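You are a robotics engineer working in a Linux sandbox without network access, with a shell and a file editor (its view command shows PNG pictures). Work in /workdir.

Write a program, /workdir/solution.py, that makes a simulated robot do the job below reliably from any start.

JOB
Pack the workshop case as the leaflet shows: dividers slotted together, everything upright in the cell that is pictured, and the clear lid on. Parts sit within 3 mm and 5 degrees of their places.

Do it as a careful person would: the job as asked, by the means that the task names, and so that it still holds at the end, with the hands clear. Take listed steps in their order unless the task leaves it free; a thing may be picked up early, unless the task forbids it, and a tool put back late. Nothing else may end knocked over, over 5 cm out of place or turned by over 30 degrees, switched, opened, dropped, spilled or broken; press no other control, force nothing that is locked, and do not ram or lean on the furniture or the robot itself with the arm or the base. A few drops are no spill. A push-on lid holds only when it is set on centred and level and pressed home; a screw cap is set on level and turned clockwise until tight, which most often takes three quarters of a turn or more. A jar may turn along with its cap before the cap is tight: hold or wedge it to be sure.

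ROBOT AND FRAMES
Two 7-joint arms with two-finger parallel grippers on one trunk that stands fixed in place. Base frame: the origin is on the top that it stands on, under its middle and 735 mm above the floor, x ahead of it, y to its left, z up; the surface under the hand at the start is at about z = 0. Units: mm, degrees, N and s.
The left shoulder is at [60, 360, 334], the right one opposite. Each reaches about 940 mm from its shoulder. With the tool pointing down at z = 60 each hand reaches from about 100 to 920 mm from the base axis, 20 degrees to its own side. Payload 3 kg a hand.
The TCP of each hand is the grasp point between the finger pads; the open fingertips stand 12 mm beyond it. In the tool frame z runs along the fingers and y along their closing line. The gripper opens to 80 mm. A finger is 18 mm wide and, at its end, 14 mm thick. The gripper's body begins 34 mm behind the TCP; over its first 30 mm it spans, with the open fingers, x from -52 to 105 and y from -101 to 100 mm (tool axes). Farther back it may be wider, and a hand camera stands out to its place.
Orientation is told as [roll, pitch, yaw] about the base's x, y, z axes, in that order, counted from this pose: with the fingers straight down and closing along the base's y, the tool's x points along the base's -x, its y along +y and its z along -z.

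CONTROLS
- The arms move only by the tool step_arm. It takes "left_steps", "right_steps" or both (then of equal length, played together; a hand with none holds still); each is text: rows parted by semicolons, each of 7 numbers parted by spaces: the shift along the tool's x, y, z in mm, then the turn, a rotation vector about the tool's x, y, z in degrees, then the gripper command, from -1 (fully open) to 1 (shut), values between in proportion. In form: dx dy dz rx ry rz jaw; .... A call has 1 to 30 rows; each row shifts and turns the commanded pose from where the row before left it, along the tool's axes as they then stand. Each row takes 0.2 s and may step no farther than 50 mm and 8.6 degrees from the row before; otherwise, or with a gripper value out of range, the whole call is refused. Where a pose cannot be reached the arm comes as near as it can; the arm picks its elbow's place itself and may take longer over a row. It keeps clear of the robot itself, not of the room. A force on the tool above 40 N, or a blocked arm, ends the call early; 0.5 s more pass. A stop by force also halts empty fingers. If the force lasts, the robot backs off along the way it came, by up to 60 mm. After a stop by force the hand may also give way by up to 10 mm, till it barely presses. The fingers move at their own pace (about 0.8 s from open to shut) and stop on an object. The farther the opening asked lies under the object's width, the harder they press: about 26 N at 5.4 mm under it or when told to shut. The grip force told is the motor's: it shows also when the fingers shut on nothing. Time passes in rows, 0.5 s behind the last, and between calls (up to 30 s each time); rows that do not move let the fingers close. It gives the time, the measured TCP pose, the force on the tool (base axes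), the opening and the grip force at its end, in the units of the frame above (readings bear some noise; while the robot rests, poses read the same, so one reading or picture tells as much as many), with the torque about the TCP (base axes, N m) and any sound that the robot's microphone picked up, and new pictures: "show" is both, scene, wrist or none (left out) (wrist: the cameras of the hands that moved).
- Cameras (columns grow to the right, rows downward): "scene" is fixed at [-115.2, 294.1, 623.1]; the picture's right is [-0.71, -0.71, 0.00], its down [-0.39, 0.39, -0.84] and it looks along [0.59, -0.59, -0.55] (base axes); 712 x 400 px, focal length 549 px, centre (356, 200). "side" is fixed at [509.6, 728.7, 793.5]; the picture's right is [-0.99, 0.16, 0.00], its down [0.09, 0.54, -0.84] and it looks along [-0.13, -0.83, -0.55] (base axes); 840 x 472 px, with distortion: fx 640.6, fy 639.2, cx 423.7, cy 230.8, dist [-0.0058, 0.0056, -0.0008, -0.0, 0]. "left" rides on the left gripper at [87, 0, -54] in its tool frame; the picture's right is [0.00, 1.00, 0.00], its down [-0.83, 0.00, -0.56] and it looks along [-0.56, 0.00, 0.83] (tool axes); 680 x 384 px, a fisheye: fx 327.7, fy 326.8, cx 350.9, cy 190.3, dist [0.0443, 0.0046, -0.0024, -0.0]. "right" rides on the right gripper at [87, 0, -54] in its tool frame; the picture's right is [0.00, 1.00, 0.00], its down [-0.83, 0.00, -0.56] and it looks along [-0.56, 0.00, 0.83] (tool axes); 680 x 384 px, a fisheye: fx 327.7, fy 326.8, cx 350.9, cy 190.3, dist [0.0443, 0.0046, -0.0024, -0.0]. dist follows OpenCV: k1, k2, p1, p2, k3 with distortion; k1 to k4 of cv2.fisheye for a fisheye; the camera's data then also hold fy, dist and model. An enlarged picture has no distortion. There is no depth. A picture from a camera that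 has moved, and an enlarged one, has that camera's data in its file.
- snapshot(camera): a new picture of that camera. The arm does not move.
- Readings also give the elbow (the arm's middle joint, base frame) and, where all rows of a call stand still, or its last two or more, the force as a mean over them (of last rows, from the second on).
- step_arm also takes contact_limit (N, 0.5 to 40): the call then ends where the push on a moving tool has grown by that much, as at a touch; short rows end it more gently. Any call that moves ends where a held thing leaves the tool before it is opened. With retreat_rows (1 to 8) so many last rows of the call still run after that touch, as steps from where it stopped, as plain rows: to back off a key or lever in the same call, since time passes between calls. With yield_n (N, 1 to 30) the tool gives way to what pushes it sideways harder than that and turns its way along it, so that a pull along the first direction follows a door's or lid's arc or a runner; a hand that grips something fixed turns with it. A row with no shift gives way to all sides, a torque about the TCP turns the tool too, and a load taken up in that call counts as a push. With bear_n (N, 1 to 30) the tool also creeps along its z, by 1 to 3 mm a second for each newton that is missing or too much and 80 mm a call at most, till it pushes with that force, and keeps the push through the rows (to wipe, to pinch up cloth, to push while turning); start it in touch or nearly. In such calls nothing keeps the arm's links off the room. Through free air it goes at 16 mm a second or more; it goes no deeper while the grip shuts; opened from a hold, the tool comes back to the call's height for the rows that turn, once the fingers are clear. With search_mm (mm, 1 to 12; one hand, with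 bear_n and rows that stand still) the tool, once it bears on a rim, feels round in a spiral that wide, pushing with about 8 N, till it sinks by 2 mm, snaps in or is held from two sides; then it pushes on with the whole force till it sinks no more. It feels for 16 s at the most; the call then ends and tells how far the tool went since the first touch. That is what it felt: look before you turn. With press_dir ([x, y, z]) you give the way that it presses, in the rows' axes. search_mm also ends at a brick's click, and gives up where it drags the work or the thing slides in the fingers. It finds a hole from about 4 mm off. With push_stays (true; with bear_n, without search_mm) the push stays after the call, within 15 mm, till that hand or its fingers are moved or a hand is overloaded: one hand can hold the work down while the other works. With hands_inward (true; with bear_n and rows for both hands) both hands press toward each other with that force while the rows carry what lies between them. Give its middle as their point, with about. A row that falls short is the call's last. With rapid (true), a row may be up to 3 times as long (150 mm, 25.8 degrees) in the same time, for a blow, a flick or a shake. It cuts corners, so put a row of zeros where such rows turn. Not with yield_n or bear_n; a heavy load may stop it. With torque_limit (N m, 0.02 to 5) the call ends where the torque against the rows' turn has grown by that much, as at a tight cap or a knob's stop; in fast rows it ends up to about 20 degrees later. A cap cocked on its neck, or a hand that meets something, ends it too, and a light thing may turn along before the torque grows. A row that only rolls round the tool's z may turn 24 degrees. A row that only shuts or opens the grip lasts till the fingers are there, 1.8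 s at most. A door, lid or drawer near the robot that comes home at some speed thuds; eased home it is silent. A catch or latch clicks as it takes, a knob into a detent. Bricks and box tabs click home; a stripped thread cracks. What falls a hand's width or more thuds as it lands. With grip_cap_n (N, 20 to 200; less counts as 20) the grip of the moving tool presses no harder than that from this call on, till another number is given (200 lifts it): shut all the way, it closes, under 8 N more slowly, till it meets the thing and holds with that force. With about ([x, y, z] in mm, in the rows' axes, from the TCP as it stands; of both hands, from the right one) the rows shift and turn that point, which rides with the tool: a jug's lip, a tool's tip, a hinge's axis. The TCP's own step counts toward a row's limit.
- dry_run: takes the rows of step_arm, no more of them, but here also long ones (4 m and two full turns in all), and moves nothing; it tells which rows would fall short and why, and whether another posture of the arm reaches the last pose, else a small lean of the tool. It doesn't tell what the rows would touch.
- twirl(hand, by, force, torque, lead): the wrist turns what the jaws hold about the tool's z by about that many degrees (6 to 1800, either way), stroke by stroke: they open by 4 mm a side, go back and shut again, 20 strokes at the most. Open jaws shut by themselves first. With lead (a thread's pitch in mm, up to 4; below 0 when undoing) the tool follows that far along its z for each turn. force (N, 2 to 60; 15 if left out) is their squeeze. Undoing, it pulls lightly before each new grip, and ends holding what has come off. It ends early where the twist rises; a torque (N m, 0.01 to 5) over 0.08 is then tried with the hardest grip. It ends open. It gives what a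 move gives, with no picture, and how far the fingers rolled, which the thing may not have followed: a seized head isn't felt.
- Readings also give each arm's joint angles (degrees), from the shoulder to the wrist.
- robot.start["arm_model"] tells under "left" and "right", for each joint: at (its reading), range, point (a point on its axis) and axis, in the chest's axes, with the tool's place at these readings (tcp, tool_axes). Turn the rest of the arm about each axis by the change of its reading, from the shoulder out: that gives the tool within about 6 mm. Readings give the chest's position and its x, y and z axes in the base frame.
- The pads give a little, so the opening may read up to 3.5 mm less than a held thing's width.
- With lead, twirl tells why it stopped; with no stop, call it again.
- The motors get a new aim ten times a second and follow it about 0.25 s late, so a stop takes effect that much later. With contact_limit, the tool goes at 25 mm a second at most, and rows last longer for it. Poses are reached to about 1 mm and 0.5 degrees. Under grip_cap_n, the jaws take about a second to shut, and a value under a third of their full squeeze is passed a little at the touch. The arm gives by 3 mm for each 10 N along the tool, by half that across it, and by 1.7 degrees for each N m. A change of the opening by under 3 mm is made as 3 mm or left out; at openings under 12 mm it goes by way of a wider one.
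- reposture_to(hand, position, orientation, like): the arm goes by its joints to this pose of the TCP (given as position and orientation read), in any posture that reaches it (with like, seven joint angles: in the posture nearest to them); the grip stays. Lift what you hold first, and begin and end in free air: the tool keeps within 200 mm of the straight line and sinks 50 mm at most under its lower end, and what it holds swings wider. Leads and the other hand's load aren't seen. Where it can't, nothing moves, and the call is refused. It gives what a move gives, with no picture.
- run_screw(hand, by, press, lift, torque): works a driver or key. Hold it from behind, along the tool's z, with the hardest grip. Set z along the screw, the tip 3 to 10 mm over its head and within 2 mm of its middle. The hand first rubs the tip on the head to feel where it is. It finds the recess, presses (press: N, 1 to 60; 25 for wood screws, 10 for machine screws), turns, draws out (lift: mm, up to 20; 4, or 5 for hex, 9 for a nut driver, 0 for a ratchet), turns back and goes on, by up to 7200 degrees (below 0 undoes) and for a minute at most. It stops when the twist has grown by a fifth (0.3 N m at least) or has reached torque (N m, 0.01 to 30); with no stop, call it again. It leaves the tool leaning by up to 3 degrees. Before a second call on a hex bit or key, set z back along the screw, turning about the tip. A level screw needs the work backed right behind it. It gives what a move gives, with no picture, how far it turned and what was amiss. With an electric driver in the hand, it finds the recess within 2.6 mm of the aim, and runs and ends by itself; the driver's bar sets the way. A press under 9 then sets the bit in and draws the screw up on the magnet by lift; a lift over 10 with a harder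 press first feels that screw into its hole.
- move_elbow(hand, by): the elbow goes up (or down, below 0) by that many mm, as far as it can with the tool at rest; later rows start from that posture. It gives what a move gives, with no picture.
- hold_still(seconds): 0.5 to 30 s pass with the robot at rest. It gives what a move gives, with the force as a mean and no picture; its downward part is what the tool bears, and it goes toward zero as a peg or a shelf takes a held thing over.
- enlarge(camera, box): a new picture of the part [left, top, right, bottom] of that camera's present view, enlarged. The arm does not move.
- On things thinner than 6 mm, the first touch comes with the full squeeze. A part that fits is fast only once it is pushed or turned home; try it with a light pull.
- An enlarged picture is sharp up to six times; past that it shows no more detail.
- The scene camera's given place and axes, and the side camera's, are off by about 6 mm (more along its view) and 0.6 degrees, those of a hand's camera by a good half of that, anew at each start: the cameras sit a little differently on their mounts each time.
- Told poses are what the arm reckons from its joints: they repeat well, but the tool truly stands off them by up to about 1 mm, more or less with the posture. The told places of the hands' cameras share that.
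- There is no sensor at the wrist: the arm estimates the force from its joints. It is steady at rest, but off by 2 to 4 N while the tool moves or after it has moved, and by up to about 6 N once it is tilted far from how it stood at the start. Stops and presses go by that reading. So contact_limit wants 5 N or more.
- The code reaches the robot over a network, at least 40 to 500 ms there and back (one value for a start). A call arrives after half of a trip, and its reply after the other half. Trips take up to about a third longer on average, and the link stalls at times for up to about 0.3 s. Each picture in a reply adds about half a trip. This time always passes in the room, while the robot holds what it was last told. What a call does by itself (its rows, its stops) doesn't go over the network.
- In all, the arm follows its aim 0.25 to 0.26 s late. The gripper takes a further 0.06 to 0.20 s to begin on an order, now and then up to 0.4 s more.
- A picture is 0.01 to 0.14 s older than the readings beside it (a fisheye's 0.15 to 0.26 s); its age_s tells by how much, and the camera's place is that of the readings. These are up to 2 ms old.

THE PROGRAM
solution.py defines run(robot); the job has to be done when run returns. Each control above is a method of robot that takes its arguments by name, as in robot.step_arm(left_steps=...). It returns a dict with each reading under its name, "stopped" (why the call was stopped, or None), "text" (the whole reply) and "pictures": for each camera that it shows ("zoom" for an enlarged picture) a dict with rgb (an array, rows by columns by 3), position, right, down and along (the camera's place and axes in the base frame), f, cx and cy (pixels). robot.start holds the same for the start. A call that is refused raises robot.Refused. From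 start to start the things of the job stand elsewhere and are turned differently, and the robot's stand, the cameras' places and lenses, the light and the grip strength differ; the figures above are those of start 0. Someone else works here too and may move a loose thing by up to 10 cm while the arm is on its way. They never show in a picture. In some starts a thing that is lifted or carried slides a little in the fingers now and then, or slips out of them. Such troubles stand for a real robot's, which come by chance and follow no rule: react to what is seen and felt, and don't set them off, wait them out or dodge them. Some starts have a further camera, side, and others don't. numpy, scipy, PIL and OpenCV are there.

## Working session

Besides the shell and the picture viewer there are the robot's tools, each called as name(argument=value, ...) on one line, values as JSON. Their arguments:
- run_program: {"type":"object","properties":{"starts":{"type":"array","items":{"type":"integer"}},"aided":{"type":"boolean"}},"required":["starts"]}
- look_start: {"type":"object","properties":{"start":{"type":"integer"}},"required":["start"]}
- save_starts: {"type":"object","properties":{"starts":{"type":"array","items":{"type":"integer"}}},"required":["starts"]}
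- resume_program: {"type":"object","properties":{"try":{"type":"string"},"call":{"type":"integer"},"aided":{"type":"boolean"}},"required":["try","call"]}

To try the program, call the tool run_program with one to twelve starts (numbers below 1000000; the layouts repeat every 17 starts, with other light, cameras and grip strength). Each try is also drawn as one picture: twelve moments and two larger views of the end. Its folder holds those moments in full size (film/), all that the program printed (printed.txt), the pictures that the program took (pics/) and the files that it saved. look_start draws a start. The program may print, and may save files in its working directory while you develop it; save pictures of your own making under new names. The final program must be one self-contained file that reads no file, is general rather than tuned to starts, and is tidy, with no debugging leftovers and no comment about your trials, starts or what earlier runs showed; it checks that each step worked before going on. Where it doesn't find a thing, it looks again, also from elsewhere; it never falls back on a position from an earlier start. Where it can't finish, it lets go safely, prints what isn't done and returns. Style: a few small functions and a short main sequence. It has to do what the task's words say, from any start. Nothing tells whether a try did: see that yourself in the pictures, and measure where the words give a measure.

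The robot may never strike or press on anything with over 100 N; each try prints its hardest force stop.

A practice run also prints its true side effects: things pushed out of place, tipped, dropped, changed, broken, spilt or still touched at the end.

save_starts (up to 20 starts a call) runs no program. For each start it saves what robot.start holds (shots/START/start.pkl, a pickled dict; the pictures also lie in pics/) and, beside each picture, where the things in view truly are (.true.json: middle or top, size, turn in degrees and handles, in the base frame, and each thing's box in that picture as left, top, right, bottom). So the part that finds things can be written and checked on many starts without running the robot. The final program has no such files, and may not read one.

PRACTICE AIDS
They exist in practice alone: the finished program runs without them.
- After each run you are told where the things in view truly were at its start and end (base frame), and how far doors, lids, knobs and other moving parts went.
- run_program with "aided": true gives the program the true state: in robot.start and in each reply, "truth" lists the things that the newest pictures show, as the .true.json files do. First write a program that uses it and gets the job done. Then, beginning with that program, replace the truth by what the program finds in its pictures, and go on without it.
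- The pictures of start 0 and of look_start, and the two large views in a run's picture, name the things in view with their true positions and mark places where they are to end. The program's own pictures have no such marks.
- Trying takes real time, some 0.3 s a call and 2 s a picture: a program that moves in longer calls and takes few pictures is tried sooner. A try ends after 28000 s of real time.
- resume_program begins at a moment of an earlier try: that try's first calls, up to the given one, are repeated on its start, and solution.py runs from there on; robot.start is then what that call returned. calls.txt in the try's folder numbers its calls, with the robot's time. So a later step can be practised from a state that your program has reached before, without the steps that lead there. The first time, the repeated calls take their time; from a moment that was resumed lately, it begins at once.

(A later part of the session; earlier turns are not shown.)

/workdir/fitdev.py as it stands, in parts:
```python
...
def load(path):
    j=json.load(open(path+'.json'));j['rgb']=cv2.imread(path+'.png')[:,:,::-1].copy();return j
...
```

```bash
cd /workdir; ls; cat lib.py; cat kin.py; cat fitdev.py; cat m1.py
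```

```text
fitdev.py
he0.npy
k2.py
kin.py
lib.py
m1.py
m2.py
m3.py
m4.py
mont.py
ortho.py
pics
runs
shots
solution.py
start0
summ.py
v
import numpy as np, cv2, json, pickle
from scipy.spatial.transform import Rotation as Rot
DOWN=np.diag([-1.,1.,-1.])
def rot(rpy): return Rot.from_euler('xyz',rpy,degrees=True).as_matrix()@DOWN
class Arm:
    def __init__(s,robot,hand='right'):
        s.r=robot;s.h=hand;s.last=robot.start
        s.p=np.array(robot.start[hand+'_position'],float);s.R=rot(robot.start[hand+'_orientation']);s.jaw=robot.start[hand+'_finger_gap']
        s.jaw=80
    def go(s,p,rpy=None,gap=None,step=45,show='none',**kw):
        p=np.array(p,float);R=s.R if rpy is None else rot(rpy)
        if gap is not None: s.jaw=gap
        rv=Rot.from_matrix(s.R.T@R).as_rotvec(degrees=True)
        n=max(1,int(np.ceil(max(np.linalg.norm(p-s.p)/step,np.linalg.norm(rv)/8))))
        rows=[];Rc=s.R.copy()
        for i in range(n):
            d=Rc.T@(p-s.p)/n
            rows.append(' '.join('%.3f'%v for v in [*d,*(rv/n),1-s.jaw/40]))
            Rc=Rc@Rot.from_rotvec(rv/n,degrees=True).as_matrix()
        for i in range(0,n,30):
            s.last=s.r.step_arm(**{s.h+'_steps':';'.join(rows[i:i+30])},show=show,**kw)
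        s.p=p;s.R=R
        l=s.last
        print('go',p,rpy,'->',l[s.h+'_position'],l[s.h+'_orientation'],l[s.h+'_wrist_force'],l[s.h+'_finger_gap'],l['stopped'],l[s.h+'_joint angles'])
        return l
def rows_between(p0,R0,p,R,jaw=-1,step=45,ang=8):
    p0=np.array(p0,float);p=np.array(p,float)
    rv=Rot.from_matrix(R0.T@R).as_rotvec(degrees=True)
    n=max(1,int(np.ceil(max(np.linalg.norm(p-p0)/step,np.linalg.norm(rv)/ang))))
    rows=[];Rc=R0.copy()
    for i in range(n):
        rows.append(' '.join('%.3f'%v for v in [*(Rc.T@(p-p0)/n),*(rv/n),jaw]))
        Rc=Rc@Rot.from_rotvec(rv/n,degrees=True).as_matrix()
    return rows
def here(r,h='right'): return np.array(r[h+'_position']),rot(r[h+'_orientation'])
def brief(r,h='right'): return f"t={r['t']} p={r[h+'_position']} o={r[h+'_orientation']} q={r[h+'_joint angles']} F={r[h+'_wrist_force']} g={r[h+'_finger_gap']} {r['stopped']}"
import numpy as np,pickle
from scipy.spatial.transform import Rotation as Rot
from scipy.optimize import least_squares
from lib import rot
st=pickle.load(open('shots/0/start.pkl','rb'))
def rod(a,t):
    K=np.array([[0,-a[2],a[1]],[a[2],0,-a[0]],[-a[1],a[0],0]]);return np.eye(3)+np.sin(t)*K+(1-np.cos(t))*K@K
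class Kin:
    def __init__(s,hand='right'):
        m=st['arm_model'][hand];s.at=np.array(m['at']);s.rng=np.array(m['range']);c=np.array(st['chest position'])
        s.pt=np.array(m['point'])+c;s.ax=np.array(m['axis']);s.ax/=np.linalg.norm(s.ax,axis=1)[:,None];s.tcp=np.array(m['tcp'])+c;s.R0=np.array(m['tool_axes']).T
    def fk(s,q,full=False):
        R=np.eye(3);t=np.zeros(3);P=[];A=[]
        for i in range(7):
            P.append(R@s.pt[i]+t);A.append(R@s.ax[i])
            Q=rod(s.ax[i],np.radians(q[i]-s.at[i]));t=t+R@(s.pt[i]-Q@s.pt[i]);R=R@Q
        if full: return R@s.tcp+t,R@s.R0,np.array(P),np.array(A)
        return R@s.tcp+t,R@s.R0
    def ik(s,p,R,q0,w=0.0,it=150,margin=2,qn=None):
        q=np.array(q0,float);lo=s.rng[:,0]+margin;hi=s.rng[:,1]-margin
        for k in range(it):
            pp,RR,P,A=s.fk(q,True)
            e=np.r_[p-pp,200*Rot.from_matrix(R@RR.T).as_rotvec()]
            if np.abs(e).max()<0.02: break
            J=np.vstack([np.cross(A,pp-P).T,200*A.T])
            free=np.ones(7,bool)
            for _ in range(3):
                Jf=J*free;dq=np.degrees(Jf.T@np.linalg.solve(Jf@Jf.T+25*np.eye(6),e))
                bad=((q>=hi)&(dq>0))|((q<=lo)&(dq<0))
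                if not bad.any():break
                free&=~bad
            dq*=min(1,10/max(np.abs(dq).max(),1e-9));q=np.clip(q+dq,lo,hi)
        return q,np.abs(e).max()
if __name__=='__main__':
    k=Kin();print(k.fk([-12.2,-12.6,11.1,150.5,0.8,75.8,-2.7]))
    rng=np.random.default_rng(0)
    for p,rpy in [([222,-335,55],[0,0,0]),([250,-363,50],[0,0,90])]:
        sols=[]
        for i in range(150):
            q,e=k.ik(np.array(p),rot(rpy),rng.uniform(k.rng[:,0],k.rng[:,1]),it=80)
            if e<.1:
                _,_,P,_=k.fk(q,True)
                if P[3][2]>250: sols.append(np.r_[q,P[3],P[4]])
        print(p,rpy)
        for s in sorted(sols,key=lambda s:s[4]): print(np.round(s).astype(int))
import numpy as np,cv2,json
from scipy.spatial.transform import Rotation as Rot
from scipy.optimize import least_squares
from scipy.ndimage import map_coordinates,gaussian_filter1d
def load(path):
    j=json.load(open(path+'.json'));j['rgb']=cv2.imread(path+'.png')[:,:,::-1].copy();return j
def cam(v,he=np.zeros(6)):
    A=np.array([v['right'],v['down'],v['along']]).T;u,_,w=np.linalg.svd(A);A=u@w
    return np.array(v['position'])+A@he[:3],A@Rot.from_rotvec(he[3:6],degrees=True).as_matrix()
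def proj(v,P,he=np.zeros(6)):
    c,A=cam(v,he);q=(P-c)@A
    return np.stack([v['cx']+v['f']*q[...,0]/q[...,2],v['cy']+v['f']*q[...,1]/q[...,2]],-1)
def unproj(v,uv,z,he=np.zeros(6)):
    c,A=cam(v,he);d=A@np.array([(uv[0]-v['cx'])/v['f'],(uv[1]-v['cy'])/v['f'],1]);return c+d*(z-c[2])/d[2]
def seg(a,b,n):
    a=np.array(a,float);b=np.array(b,float);t=(np.arange(n)+.5)/n
    return a+np.outer(t,b-a),np.tile((b-a)/np.linalg.norm(b-a),(n,1))
def search(v,P,T,w,he,pol=None):
    u=proj(v,P,he);t=proj(v,P+T*.5,he)-u;t/=np.linalg.norm(t,axis=1)[:,None];n=np.c_[t[:,1],-t[:,0]]
    s=np.arange(-w-3,w+3.01,.5);k=np.arange(-2,3)
    g=u[:,None,None]+n[:,None,None]*s[None,:,None,None]+t[:,None,None]*k[None,None,:,None]
    im=v['rgb'].astype(np.float32)
    pr=cv2.remap(im,g[...,0].reshape(len(u),-1).astype(np.float32),g[...,1].reshape(len(u),-1).astype(np.float32),cv2.INTER_LINEAR,borderMode=cv2.BORDER_REPLICATE).reshape(len(u),len(s),5,3).mean(2)
    d=gaussian_filter1d(pr,2,axis=1,order=1)*2
    m=np.linalg.norm(d,axis=2) if pol is None else d.sum(2)*pol[:,None]/1.7
    i=m[:,6:-6].argmax(1)+6;r=np.arange(len(u));a,b,c=m[r,i-1],m[r,i],m[r,i+1]
    off=s[i]+.25*np.clip((a-c)/np.minimum(a-2*b+c,-1e-6),-1,1)
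    H,W=im.shape[:2]
    ok=(b>1.5)&(b>=a)&(b>=c)&(u[:,0]>4)&(u[:,0]<W-5)&(u[:,1]>4)&(u[:,1]<H-5)
    return u+n*off[:,None],n,ok,b
from fitdev import *
d='runs/005_start0/pics/'
V=[load(d+n+'_zoom') for n in ['003','008','011','015','019','024','029','033','036','040']]
V=[v for v in V if v['f']>400]
print([v['f'] for v in V])
names='a_in b_in a_out b_out a_led b_led zled gw gd pitch'.split()
g0=np.array([110.5,54.5,117,61,120.5,64.5,34,4,3,55.5])
def model(g):
    ai,bi,ao,bo,al,bl,zl,gw,gd,p=g;S=[]
    def rect(a,b,z,pol,kind,n):
        C=[(a,b),(-a,b),(-a,-b),(a,-b)]
        for i in range(4):
            P,T=seg((*C[i],z),(*C[(i+1)%4],z),n if i%2==0 else n//2);S.append((P,T,np.full(len(P),pol),np.full(len(P),kind)))
    rect(ai,bi,42,-1,0,60);rect(ao,bo,42,1,1,60);rect(al,bl,zl,1,2,60)
    def groove(c,u,w):
        c,u,w=[np.array([*x,0.]) for x in (c,u,w)];c[2]=42
        pts=[c-w*gw/2,c-w*gw/2+u*gd,c+w*gw/2+u*gd,c+w*gw/2]
        for i in range(3):
            a,b=pts[i],pts[i+1];P,T=seg(a+(b-a)*.3,a+(b-a)*.7,3);S.append((P,T,np.full(3,-1),np.full(3,3)))
    for x in (-p,0,p): groove((x,bi),(0,1),(-1,0));groove((x,-bi),(0,-1),(1,0))
    groove((ai,0),(1,0),(0,1));groove((-ai,0),(-1,0),(0,-1))
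    return [np.concatenate(x) for x in zip(*S)]
def world(x,P,T):
    R=Rot.from_euler('z',x[2],degrees=True).as_matrix();return P@R.T+[x[0],x[1],x[3]],T@R.T
x=np.r_[307,-370,-90,0,np.zeros(6),g0,np.zeros(6*len(V))]
def hev(x,i): return x[4:10]+x[20+6*i:26+6*i]
for it,wmm in enumerate([4,3,2,1.5,1,1,.7,.7]):
    P,T,pol,kind=model(x[10:20]);P,T=world(x,P,T);obs=[]
    for i,v in enumerate(V):
        w=int(wmm*v['f']/(v['position'][2]-42))+1
        q,n,ok,b=search(v,P,T,w,hev(x,i),pol)
        if it<3: ok&=kind!=3
        if it<2: ok&=kind==0
        out=np.c_[T[:,1],-T[:,0]];side=((np.array(v['position'])[:2]-P[:,:2])*out).sum(1)
        ok&=~((kind==2)&(side<-60))
        obs.append((q[ok],n[ok],ok,(v['position'][2]-42)/v['f']))
    def res(x):
        P,T,_,_=model(x[10:20]);P,T=world(x,P,T)
        r=[((proj(v,P[ok],hev(x,i))-q)*n).sum(1)*s/.1 for i,(v,(q,n,ok,s)) in enumerate(zip(V,obs))]
        pv=x[20:].reshape(-1,6)/[.3,.3,.3,.05,.05,.05]
        return np.concatenate(r+[x[3:4]/.2,x[4:10]/[4,4,4,.5,.5,.5],(x[10:20]-g0)/(2 if it>1 else .1),pv.ravel()])
    s=least_squares(res,x,loss='soft_l1',max_nfev=15);x=s.x
    print(it,np.round(x[:10],2),np.median(np.abs(s.fun))*.1)
print(dict(zip(names,np.round(x[10:20],2))));print(np.round(x[20:].reshape(-1,6),2))
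np.save('he0.npy',x[4:10])
```

```bash
cd /workdir; cat solution.py | tail -80; cat m4.py; cat ortho.py; cat mont.py; ls runs; ls runs/010*/ runs/009*/pics | head -80
```

```text
import numpy as np, cv2, json, pickle
from scipy.spatial.transform import Rotation as Rot
DOWN=np.diag([-1.,1.,-1.])
def rot(rpy): return Rot.from_euler('xyz',rpy,degrees=True).as_matrix()@DOWN
class Arm:
    def __init__(s,robot,hand='right'):
        s.r=robot;s.h=hand;s.last=robot.start
        s.p=np.array(robot.start[hand+'_position'],float);s.R=rot(robot.start[hand+'_orientation']);s.jaw=robot.start[hand+'_finger_gap']
        s.jaw=80
    def go(s,p,rpy=None,gap=None,step=45,show='none',**kw):
        p=np.array(p,float);R=s.R if rpy is None else rot(rpy)
        if gap is not None: s.jaw=gap
        rv=Rot.from_matrix(s.R.T@R).as_rotvec(degrees=True)
        n=max(1,int(np.ceil(max(np.linalg.norm(p-s.p)/step,np.linalg.norm(rv)/8))))
        rows=[];Rc=s.R.copy()
        for i in range(n):
            d=Rc.T@(p-s.p)/n
            rows.append(' '.join('%.3f'%v for v in [*d,*(rv/n),1-s.jaw/40]))
            Rc=Rc@Rot.from_rotvec(rv/n,degrees=True).as_matrix()
        for i in range(0,n,30):
            s.last=s.r.step_arm(**{s.h+'_steps':';'.join(rows[i:i+30])},show=show,**kw)
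        s.p=p;s.R=R
        l=s.last
        print('go',p,rpy,'->',l[s.h+'_position'],l[s.h+'_orientation'],l[s.h+'_wrist_force'],l[s.h+'_finger_gap'],l['stopped'],l[s.h+'_joint angles'])
        return l
def rows_between(p0,R0,p,R,jaw=-1,step=45,ang=8):
    p0=np.array(p0,float);p=np.array(p,float)
    rv=Rot.from_matrix(R0.T@R).as_rotvec(degrees=True)
    n=max(1,int(np.ceil(max(np.linalg.norm(p-p0)/step,np.linalg.norm(rv)/ang))))
    rows=[];Rc=R0.copy()
    for i in range(n):
        rows.append(' '.join('%.3f'%v for v in [*(Rc.T@(p-p0)/n),*(rv/n),jaw]))
        Rc=Rc@Rot.from_rotvec(rv/n,degrees=True).as_matrix()
    return rows
def here(r,h='right'): return np.array(r[h+'_position']),rot(r[h+'_orientation'])
def brief(r,h='right'): return f"t={r['t']} p={r[h+'_position']} o={r[h+'_orientation']} q={r[h+'_joint angles']} F={r[h+'_wrist_force']} g={r[h+'_finger_gap']} {r['stopped']}"
def run(robot):
    C={h:list(here(robot.start,h)) for h in ('left','right')};log=[]
    def go(h,p,o,jaw=-1,step=45,extra=0,tag=None,**kw):
        rows=rows_between(*C[h],p,rot(o),jaw,step)+['0 0 0 0 0 0 %g'%jaw]*extra
        r=robot.step_arm(**{h+'_steps':';'.join(rows)},**kw);C[h]=[np.array(p,float),rot(o)]
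        if tag:
            r=robot.hold_still(seconds=.5)
            v=robot.enlarge(camera=h,box=[130,0,550,384])['pictures']['zoom']
            log.append((h,tag,C[h],here(r,h),v,r[h+'_joint angles']))
    go('left',[400,200,300],[0,0,-90])
    h='right';go(h,[350,-370,150],[0,30,0],tag='start')
    for i in range(1,7): go(h,[350,-370+.3*i,150],[0,30,0],tag='y.3')
    for i in range(1,4): go(h,[350,-370,150],[0,30,.15*i],tag='yaw.15')
    for i in range(1,5): go(h,[350,-370,150-3*i],[0,30,0],tag='z3')
    for i in range(1,4): go(h,[350,-370,138-4*i],[0,30,0],tag='z4 slow',step=.5)
    go(h,[335,-370,200],[0,30,0]);go(h,[450,-560,300],[0,0,0])
    h='left';go(h,[400,-100,250],[0,0,-180]);go(h,[307,-315,150],[0,20,-269],tag='start')
    for i in range(1,6): go(h,[307+.3*i,-315,150],[0,20,-269],tag='x.3')
    for i in range(1,5): go(h,[307,-315,150],[0,20,-269+.15*i],tag='yaw.15')
    for i in range(1,5): go(h,[307,-315,150-3*i],[0,20,-269],tag='z3')
    for i in range(3):
        go(h,[307,-315,150],[0,20,-269]);go(h,[307,-315,138],[0,20,-269],tag='z12')
    pickle.dump(log,open('steps.pkl','wb'))
from fitdev import *
import pickle,glob,sys
log=pickle.load(open(sorted(glob.glob('runs/*/steps.pkl'))[-1],'rb'))
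S=[]
for a,b,pol in ((110.5,54.5,-1),(116.45,60.42,1)):
    C=[(a,b),(-a,b),(-a,-b),(a,-b)]
    for i in range(4):
        P,T=seg((*C[i],0),(*C[(i+1)%4],0),60 if i%2==0 else 30);S.append((P,T,np.full(len(P),pol)))
P0,T0,pol=[np.concatenate(x) for x in zip(*S)]
R0=Rot.from_euler('z',-90,degrees=True).as_matrix();P=P0@R0.T+[307,-370,42];T=T0@R0.T
CAM=np.array([87,0,-54.]);a=np.radians(34.06)
A0=np.array([[0,1,0],[-np.cos(a),0,-np.sin(a)],[-np.sin(a),0,np.cos(a)]]).T
np.set_printoptions(precision=2,suppress=True,linewidth=200,formatter={'float':'{:6.2f}'.format})
for h,tag,(pc,Rc),(pr,Rr),v,q in log:
    if tag=='start': x=np.zeros(6)
    for w in (12,8,4,3,3):
        u,n,ok,b=search(v,P,T,w,x,pol if w<12 else pol)
        x=least_squares(lambda x:np.r_[((proj(v,P[ok],x)-u[ok])*n[ok]).sum(1)/.2,x/[5,5,5,1,1,1]],x,loss='cauchy').x
    c,A=cam(v,x);Rt=A@A0.T;pt=c-Rt@CAM
    e=np.r_[pt-pc,Rot.from_matrix(Rt@Rc.T).as_rotvec(degrees=True)]
    c,A=cam(v);Rn=A@A0.T;en=np.r_[c-Rn@CAM-pc,Rot.from_matrix(Rn@Rc.T).as_rotvec(degrees=True)]
    er=np.r_[pr-pc,Rot.from_matrix(Rr@Rc.T).as_rotvec(degrees=True)]
    if tag=='start': e0=e-er;en0=en-er
    print(h[0],tag.ljust(8),'true',e-e0,'read',er,'cam',en-en0)
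from fitdev import *
def ortho(v,he,origin,ex,ey,size,res):
    origin,ex,ey=[np.array(a,float) for a in (origin,ex,ey)]
    xs=np.arange(-size[0],size[0]+1e-6,res);ys=np.arange(-size[1],size[1]+1e-6,res)
    P=origin+xs[None,:,None]*ex+ys[:,None,None]*ey
    u=proj(v,P,he).astype(np.float32)
    im=cv2.remap(v['rgb'][:,:,::-1].copy(),u[...,0],u[...,1],cv2.INTER_CUBIC)
    return im,xs,ys
def grid(im,xs,ys,step,gain=1.5):
    im=np.clip(im*gain,0,255).astype(np.uint8);res=xs[1]-xs[0]
    for x in np.arange(np.ceil(xs[0]/step)*step,xs[-1],step):
        c=int(round((x-xs[0])/res));im[::4,c]=(0,255,255);cv2.putText(im,'%g'%x,(c+1,10),0,.35,(0,255,255),1)
    for y in np.arange(np.ceil(ys[0]/step)*step,ys[-1],step):
        c=int(round((y-ys[0])/res));im[c,::4]=(0,255,255);cv2.putText(im,'%g'%y,(1,c-1),0,.35,(0,255,255),1)
    return im
import cv2,numpy as np,sys
out=sys.argv[1];cols=int(sys.argv[2]);w=int(sys.argv[3])
ims=[cv2.imread(f) for f in sys.argv[4:]]
ims=[cv2.resize(i,(w,int(i.shape[0]*w/i.shape[1])),interpolation=cv2.INTER_AREA if i.shape[1]>w else cv2.INTER_CUBIC) for i in ims]
for i,f in zip(ims,sys.argv[4:]): cv2.putText(i,f.split('/')[-1][:-4],(4,14),0,.5,(0,255,255),1)
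rows=[]
for r in range(0,len(ims),cols):
    row=ims[r:r+cols];h=max(i.shape[0] for i in row)
    row=[cv2.copyMakeBorder(i,0,h-i.shape[0],0,0,0) for i in row]+[np.zeros((h,w,3),np.uint8)]*(cols-len(row))
    rows.append(np.hstack(row))
cv2.imwrite(out,np.vstack(rows))
002_start1
003_start0
004_start0
005_start0
006_start1
007_start1
008_start0
009_start0
010_start6
runs/009_start0/pics:
000_left.json
000_left.png
000_right.json
000_right.png
000_scene.json
000_scene.png
000_side.json
000_side.png

runs/010_start6/:
calls.txt
film
film.png
pics
printed.txt
solution.py
steps.pkl
```

View /workdir/start0/pics/000_side.png

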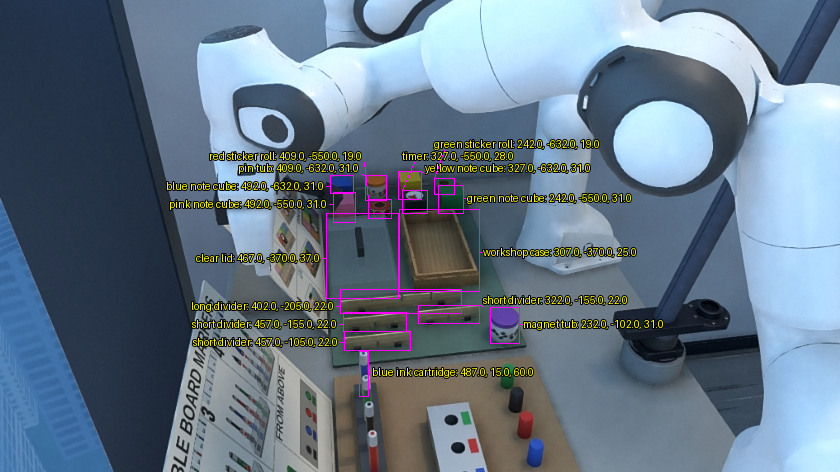

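```bash
cd /workdir; ls runs/*/pics | head -150; cat k2.py | head -60; cat summ.py; python3 -c "
import json;print(json.dumps(json.load(open('shots/1/pics/000_scene.true.json')))[:3000])"
```

```text
runs/002_start1/pics:
000_left.json
000_left.png
000_right.json
000_right.png
000_scene.json
000_scene.png
000_side.json
000_side.png

runs/003_start0/pics:
000_left.json
000_left.png
000_right.json
000_right.png
000_scene.json
000_scene.png
000_side.json
000_side.png
001_right.json
001_right.png
002_zoom.json
002_zoom.png
003_right.json
003_right.png
004_zoom.json
004_zoom.png
005_right.json
005_right.png
007_zoom.json
007_zoom.png
008_right.json
008_right.png
009_zoom.json
009_zoom.png
010_zoom.json
010_zoom.png
011_zoom.json
011_zoom.png
013_zoom.json
013_zoom.png

runs/004_start0/pics:
000_left.json
000_left.png
000_right.json
000_right.png
000_scene.json
000_scene.png
000_side.json
000_side.png
001_right.json
001_right.png
003_zoom.json
003_zoom.png

runs/005_start0/pics:
000_left.json
000_left.png
000_right.json
000_right.png
000_scene.json
000_scene.png
000_side.json
000_side.png
001_right.json
001_right.png
003_zoom.json
003_zoom.png
005_zoom.json
005_zoom.png
008_zoom.json
008_zoom.png
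011_zoom.json
011_zoom.png
015_zoom.json
015_zoom.png
019_zoom.json
019_zoom.png
024_zoom.json
024_zoom.png
029_zoom.json
029_zoom.png
033_zoom.json
033_zoom.png
036_zoom.json
036_zoom.png
040_zoom.json
040_zoom.png
044_zoom.json
044_zoom.png
047_zoom.json
047_zoom.png
051_zoom.json
051_zoom.png
054_zoom.json
054_zoom.png
057_zoom.json
057_zoom.png
058_right.json
058_right.png
061_zoom.json
061_zoom.png
065_zoom.json
065_zoom.png
067_zoom.json
067_zoom.png
069_zoom.json
069_zoom.png

runs/006_start1/pics:
000_left.json
000_left.png
000_right.json
000_right.png
000_scene.json
000_scene.png
000_side.json
000_side.png
020_side.json
020_side.png
021_scene.json
021_scene.png
022_right.json
022_right.png

runs/007_start1/pics:
000_left.json
000_left.png
000_right.json
000_right.png
000_scene.json
000_scene.png
000_side.json
000_side.png

runs/008_start0/pics:
000_left.json
000_left.png
000_right.json
000_right.png
000_scene.json
000_scene.png
000_side.json
000_side.png
008_zoom.json
008_zoom.png
012_zoom.json
012_zoom.png
014_zoom.json
from kin import *
import sys
k=Kin();rng=np.random.default_rng(0)
def fam(p,o,n=120):
    sols=[]
    for i in range(n):
        q0=np.array([rng.uniform(-90,90),rng.uniform(-70,30),rng.uniform(-90,90),160,rng.uniform(-90,90),50,rng.uniform(-100,60)])
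        q,e=k.ik(np.array(p),rot(o),q0,it=80,margin=3)
        if e<.1:
            _,_,P,_=k.fk(q,True);sols.append(np.r_[q,P[3],P[4]])
    sols.sort(key=lambda s:abs(s[4]));print(p,o,len(sols));seen=[]
    for s in sols:
        if all(np.linalg.norm(s[7:10]-t)>70 for t in seen): seen.append(s[7:10]);print('  ',np.round(s).astype(int))
        if len(seen)>5:break
for z in (43,80,110):
    fam([251,-446,z],[0,25,-89]);
fam([249,-280,43],[0,25,91]);fam([249,-280,80],[0,25,91]);fam([249,-280,110],[0,25,91])
import json,glob,pickle,numpy as np
for s in range(17):
    T={}
    for f in glob.glob(f'shots/{s}/pics/*.true.json'):
        for i,t in enumerate(json.load(open(f))['things']):
            T[(t['name'],tuple(t['centre']))]=t
    st=pickle.load(open(f'shots/{s}/start.pkl','rb'))
    print('START',s,st['right_position'],st['left_position'],st['chest position'],{c:(p['rgb'].shape,round(p['f']),p.get('model'),p['position'].tolist()) for c,p in st['pictures'].items()})
    for k in sorted(T): print('   ',k[0],k[1],T[k]['yaw'],T[k]['size'])
{"time_s": 0.0, "things": [{"name": "workshop case", "centre": [250.0, -363.0, 25.0], "size": [241.0, 129.0, 34.0], "yaw": -89.0, "tilt": 0, "foot_top_z": [8.0, 42.0], "box": [341, 171, 391, 228]}, {"name": "long divider", "centre": [343.0, -197.0, 22.0], "size": [226.0, 3.0, 28.0], "yaw": 1.0, "tilt": 0, "foot_top_z": [8.0, 36.0], "box": [313, 180, 344, 225]}, {"name": "short divider", "centre": [397.0, -146.0, 22.0], "size": [114.0, 3.0, 28.0], "yaw": 1.0, "tilt": 0, "foot_top_z": [8.0, 36.0], "box": [302, 186, 318, 210]}, {"name": "short divider", "centre": [396.0, -96.0, 22.0], "size": [114.0, 3.0, 28.0], "yaw": 1.0, "tilt": 0, "foot_top_z": [8.0, 36.0], "box": [291, 192, 306, 216]}, {"name": "short divider", "centre": [262.0, -148.0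, 22.0], "size": [114.0, 3.0, 28.0], "yaw": 1.0, "tilt": 0, "foot_top_z": [8.0, 36.0], "box": [319, 211, 336, 237]}, {"name": "pink note cube", "centre": [437.0, -541.0, 31.0], "size": [50.0, 50.0, 46.0], "yaw": -89.0, "tilt": 0, "foot_top_z": [8.0, 54.0], "box": [376, 137, 392, 156]}, {"name": "yellow note cube", "centre": [273.0, -625.0, 31.0], "size": [50.0, 50.0, 46.0], "yaw": -89.0, "tilt": 0, "foot_top_z": [8.0, 54.0], "box": [414, 154, 430, 168]}, {"name": "green note cube", "centre": [187.0, -544.0, 31.0], "size": [50.0, 50.0, 46.0], "yaw": -89.0, "tilt": 0, "foot_top_z": [8.0, 54.0]}, {"name": "blue note cube", "centre": [438.0, -623.0, 31.0], "size": [50.0, 50.0, 46.0], "yaw": -89.0, "tilt": 0, "foot_top_z": [8.0, 54.0], "box": [390, 129, 407, 148]}, {"name": "pin tub", "centre": [355.0, -624.0, 31.0], "size": [50.0, 50.0, 45.0], "yaw": -89.0, "tilt": 0, "foot_top_z": [8.0, 53.0], "box": [404, 143, 416, 158]}, {"name": "timer", "centre": [272.0, -543.0, 28.0], "size": [50.0, 50.0, 40.0], "yaw": -89.0, "tilt": 0, "foot_top_z": [8.0, 48.0], "box": [399, 164, 413, 172]}, {"name": "magnet tub", "centre": [171.0, -96.0, 31.0], "size": [50.0, 50.0, 45.0], "yaw": -89.0, "tilt": 0, "foot_top_z": [8.0, 53.0], "box": [320, 241, 335, 258]}, {"name": "red sticker roll", "centre": [354.0, -542.0, 19.0], "size": [50.0, 50.0, 22.0], "yaw": -89.0, "tilt": 0, "foot_top_z": [8.0, 30.0], "box": [389, 155, 401, 167]}, {"name": "green sticker roll", "centre": [188.0, -626.0, 19.0], "size": [50.0, 50.0, 22.0], "yaw": -89.0, "tilt": 0, "foot_top_z": [8.0, 30.0]}, {"name": "clear lid", "centre": [410.0, -361.0, 37.0], "size": [241.0, 129.0, 57.0], "yaw": -89.0, "tilt": 0, "foot_top_z": [8.0, 65.0], "box": [320, 145, 385, 196]}, {"name": "blue ink cartridge", "centre": [487.0, 15.0, 60.0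], "size": [12.0, 12.0, 103.0], "yaw": -90.0, "tilt": 0, "foot_top_z": [8.0, 111.0], "box": [253, 188, 264, 202]}]}
```

```bash
cd /workdir; python3 mont.py v/a.png 4 450 runs/005_start0/pics/{003,008,015,029,040,044,047,051,054,057,061,065}_zoom.png; python3 mont.py v/b.png 4 450 runs/003_start0/pics/0{02,04,07,09,10,11,13}_zoom.png runs/004_start0/pics/003_zoom.png runs/005_start0/pics/06[79]_zoom.png; ls runs/008_start0/pics; grep -n "" runs/005_start0/calls.txt | head -5
```

```text
000_left.json
000_left.png
000_right.json
000_right.png
000_scene.json
000_scene.png
000_side.json
000_side.png
008_zoom.json
008_zoom.png
012_zoom.json
012_zoom.png
014_zoom.json
014_zoom.png
1:1 1.7 s step_arm
2:2 3.2 s hold_still
3:3 3.5 s enlarge
4:4 5.0 s hold_still
5:5 5.3 s enlarge
```

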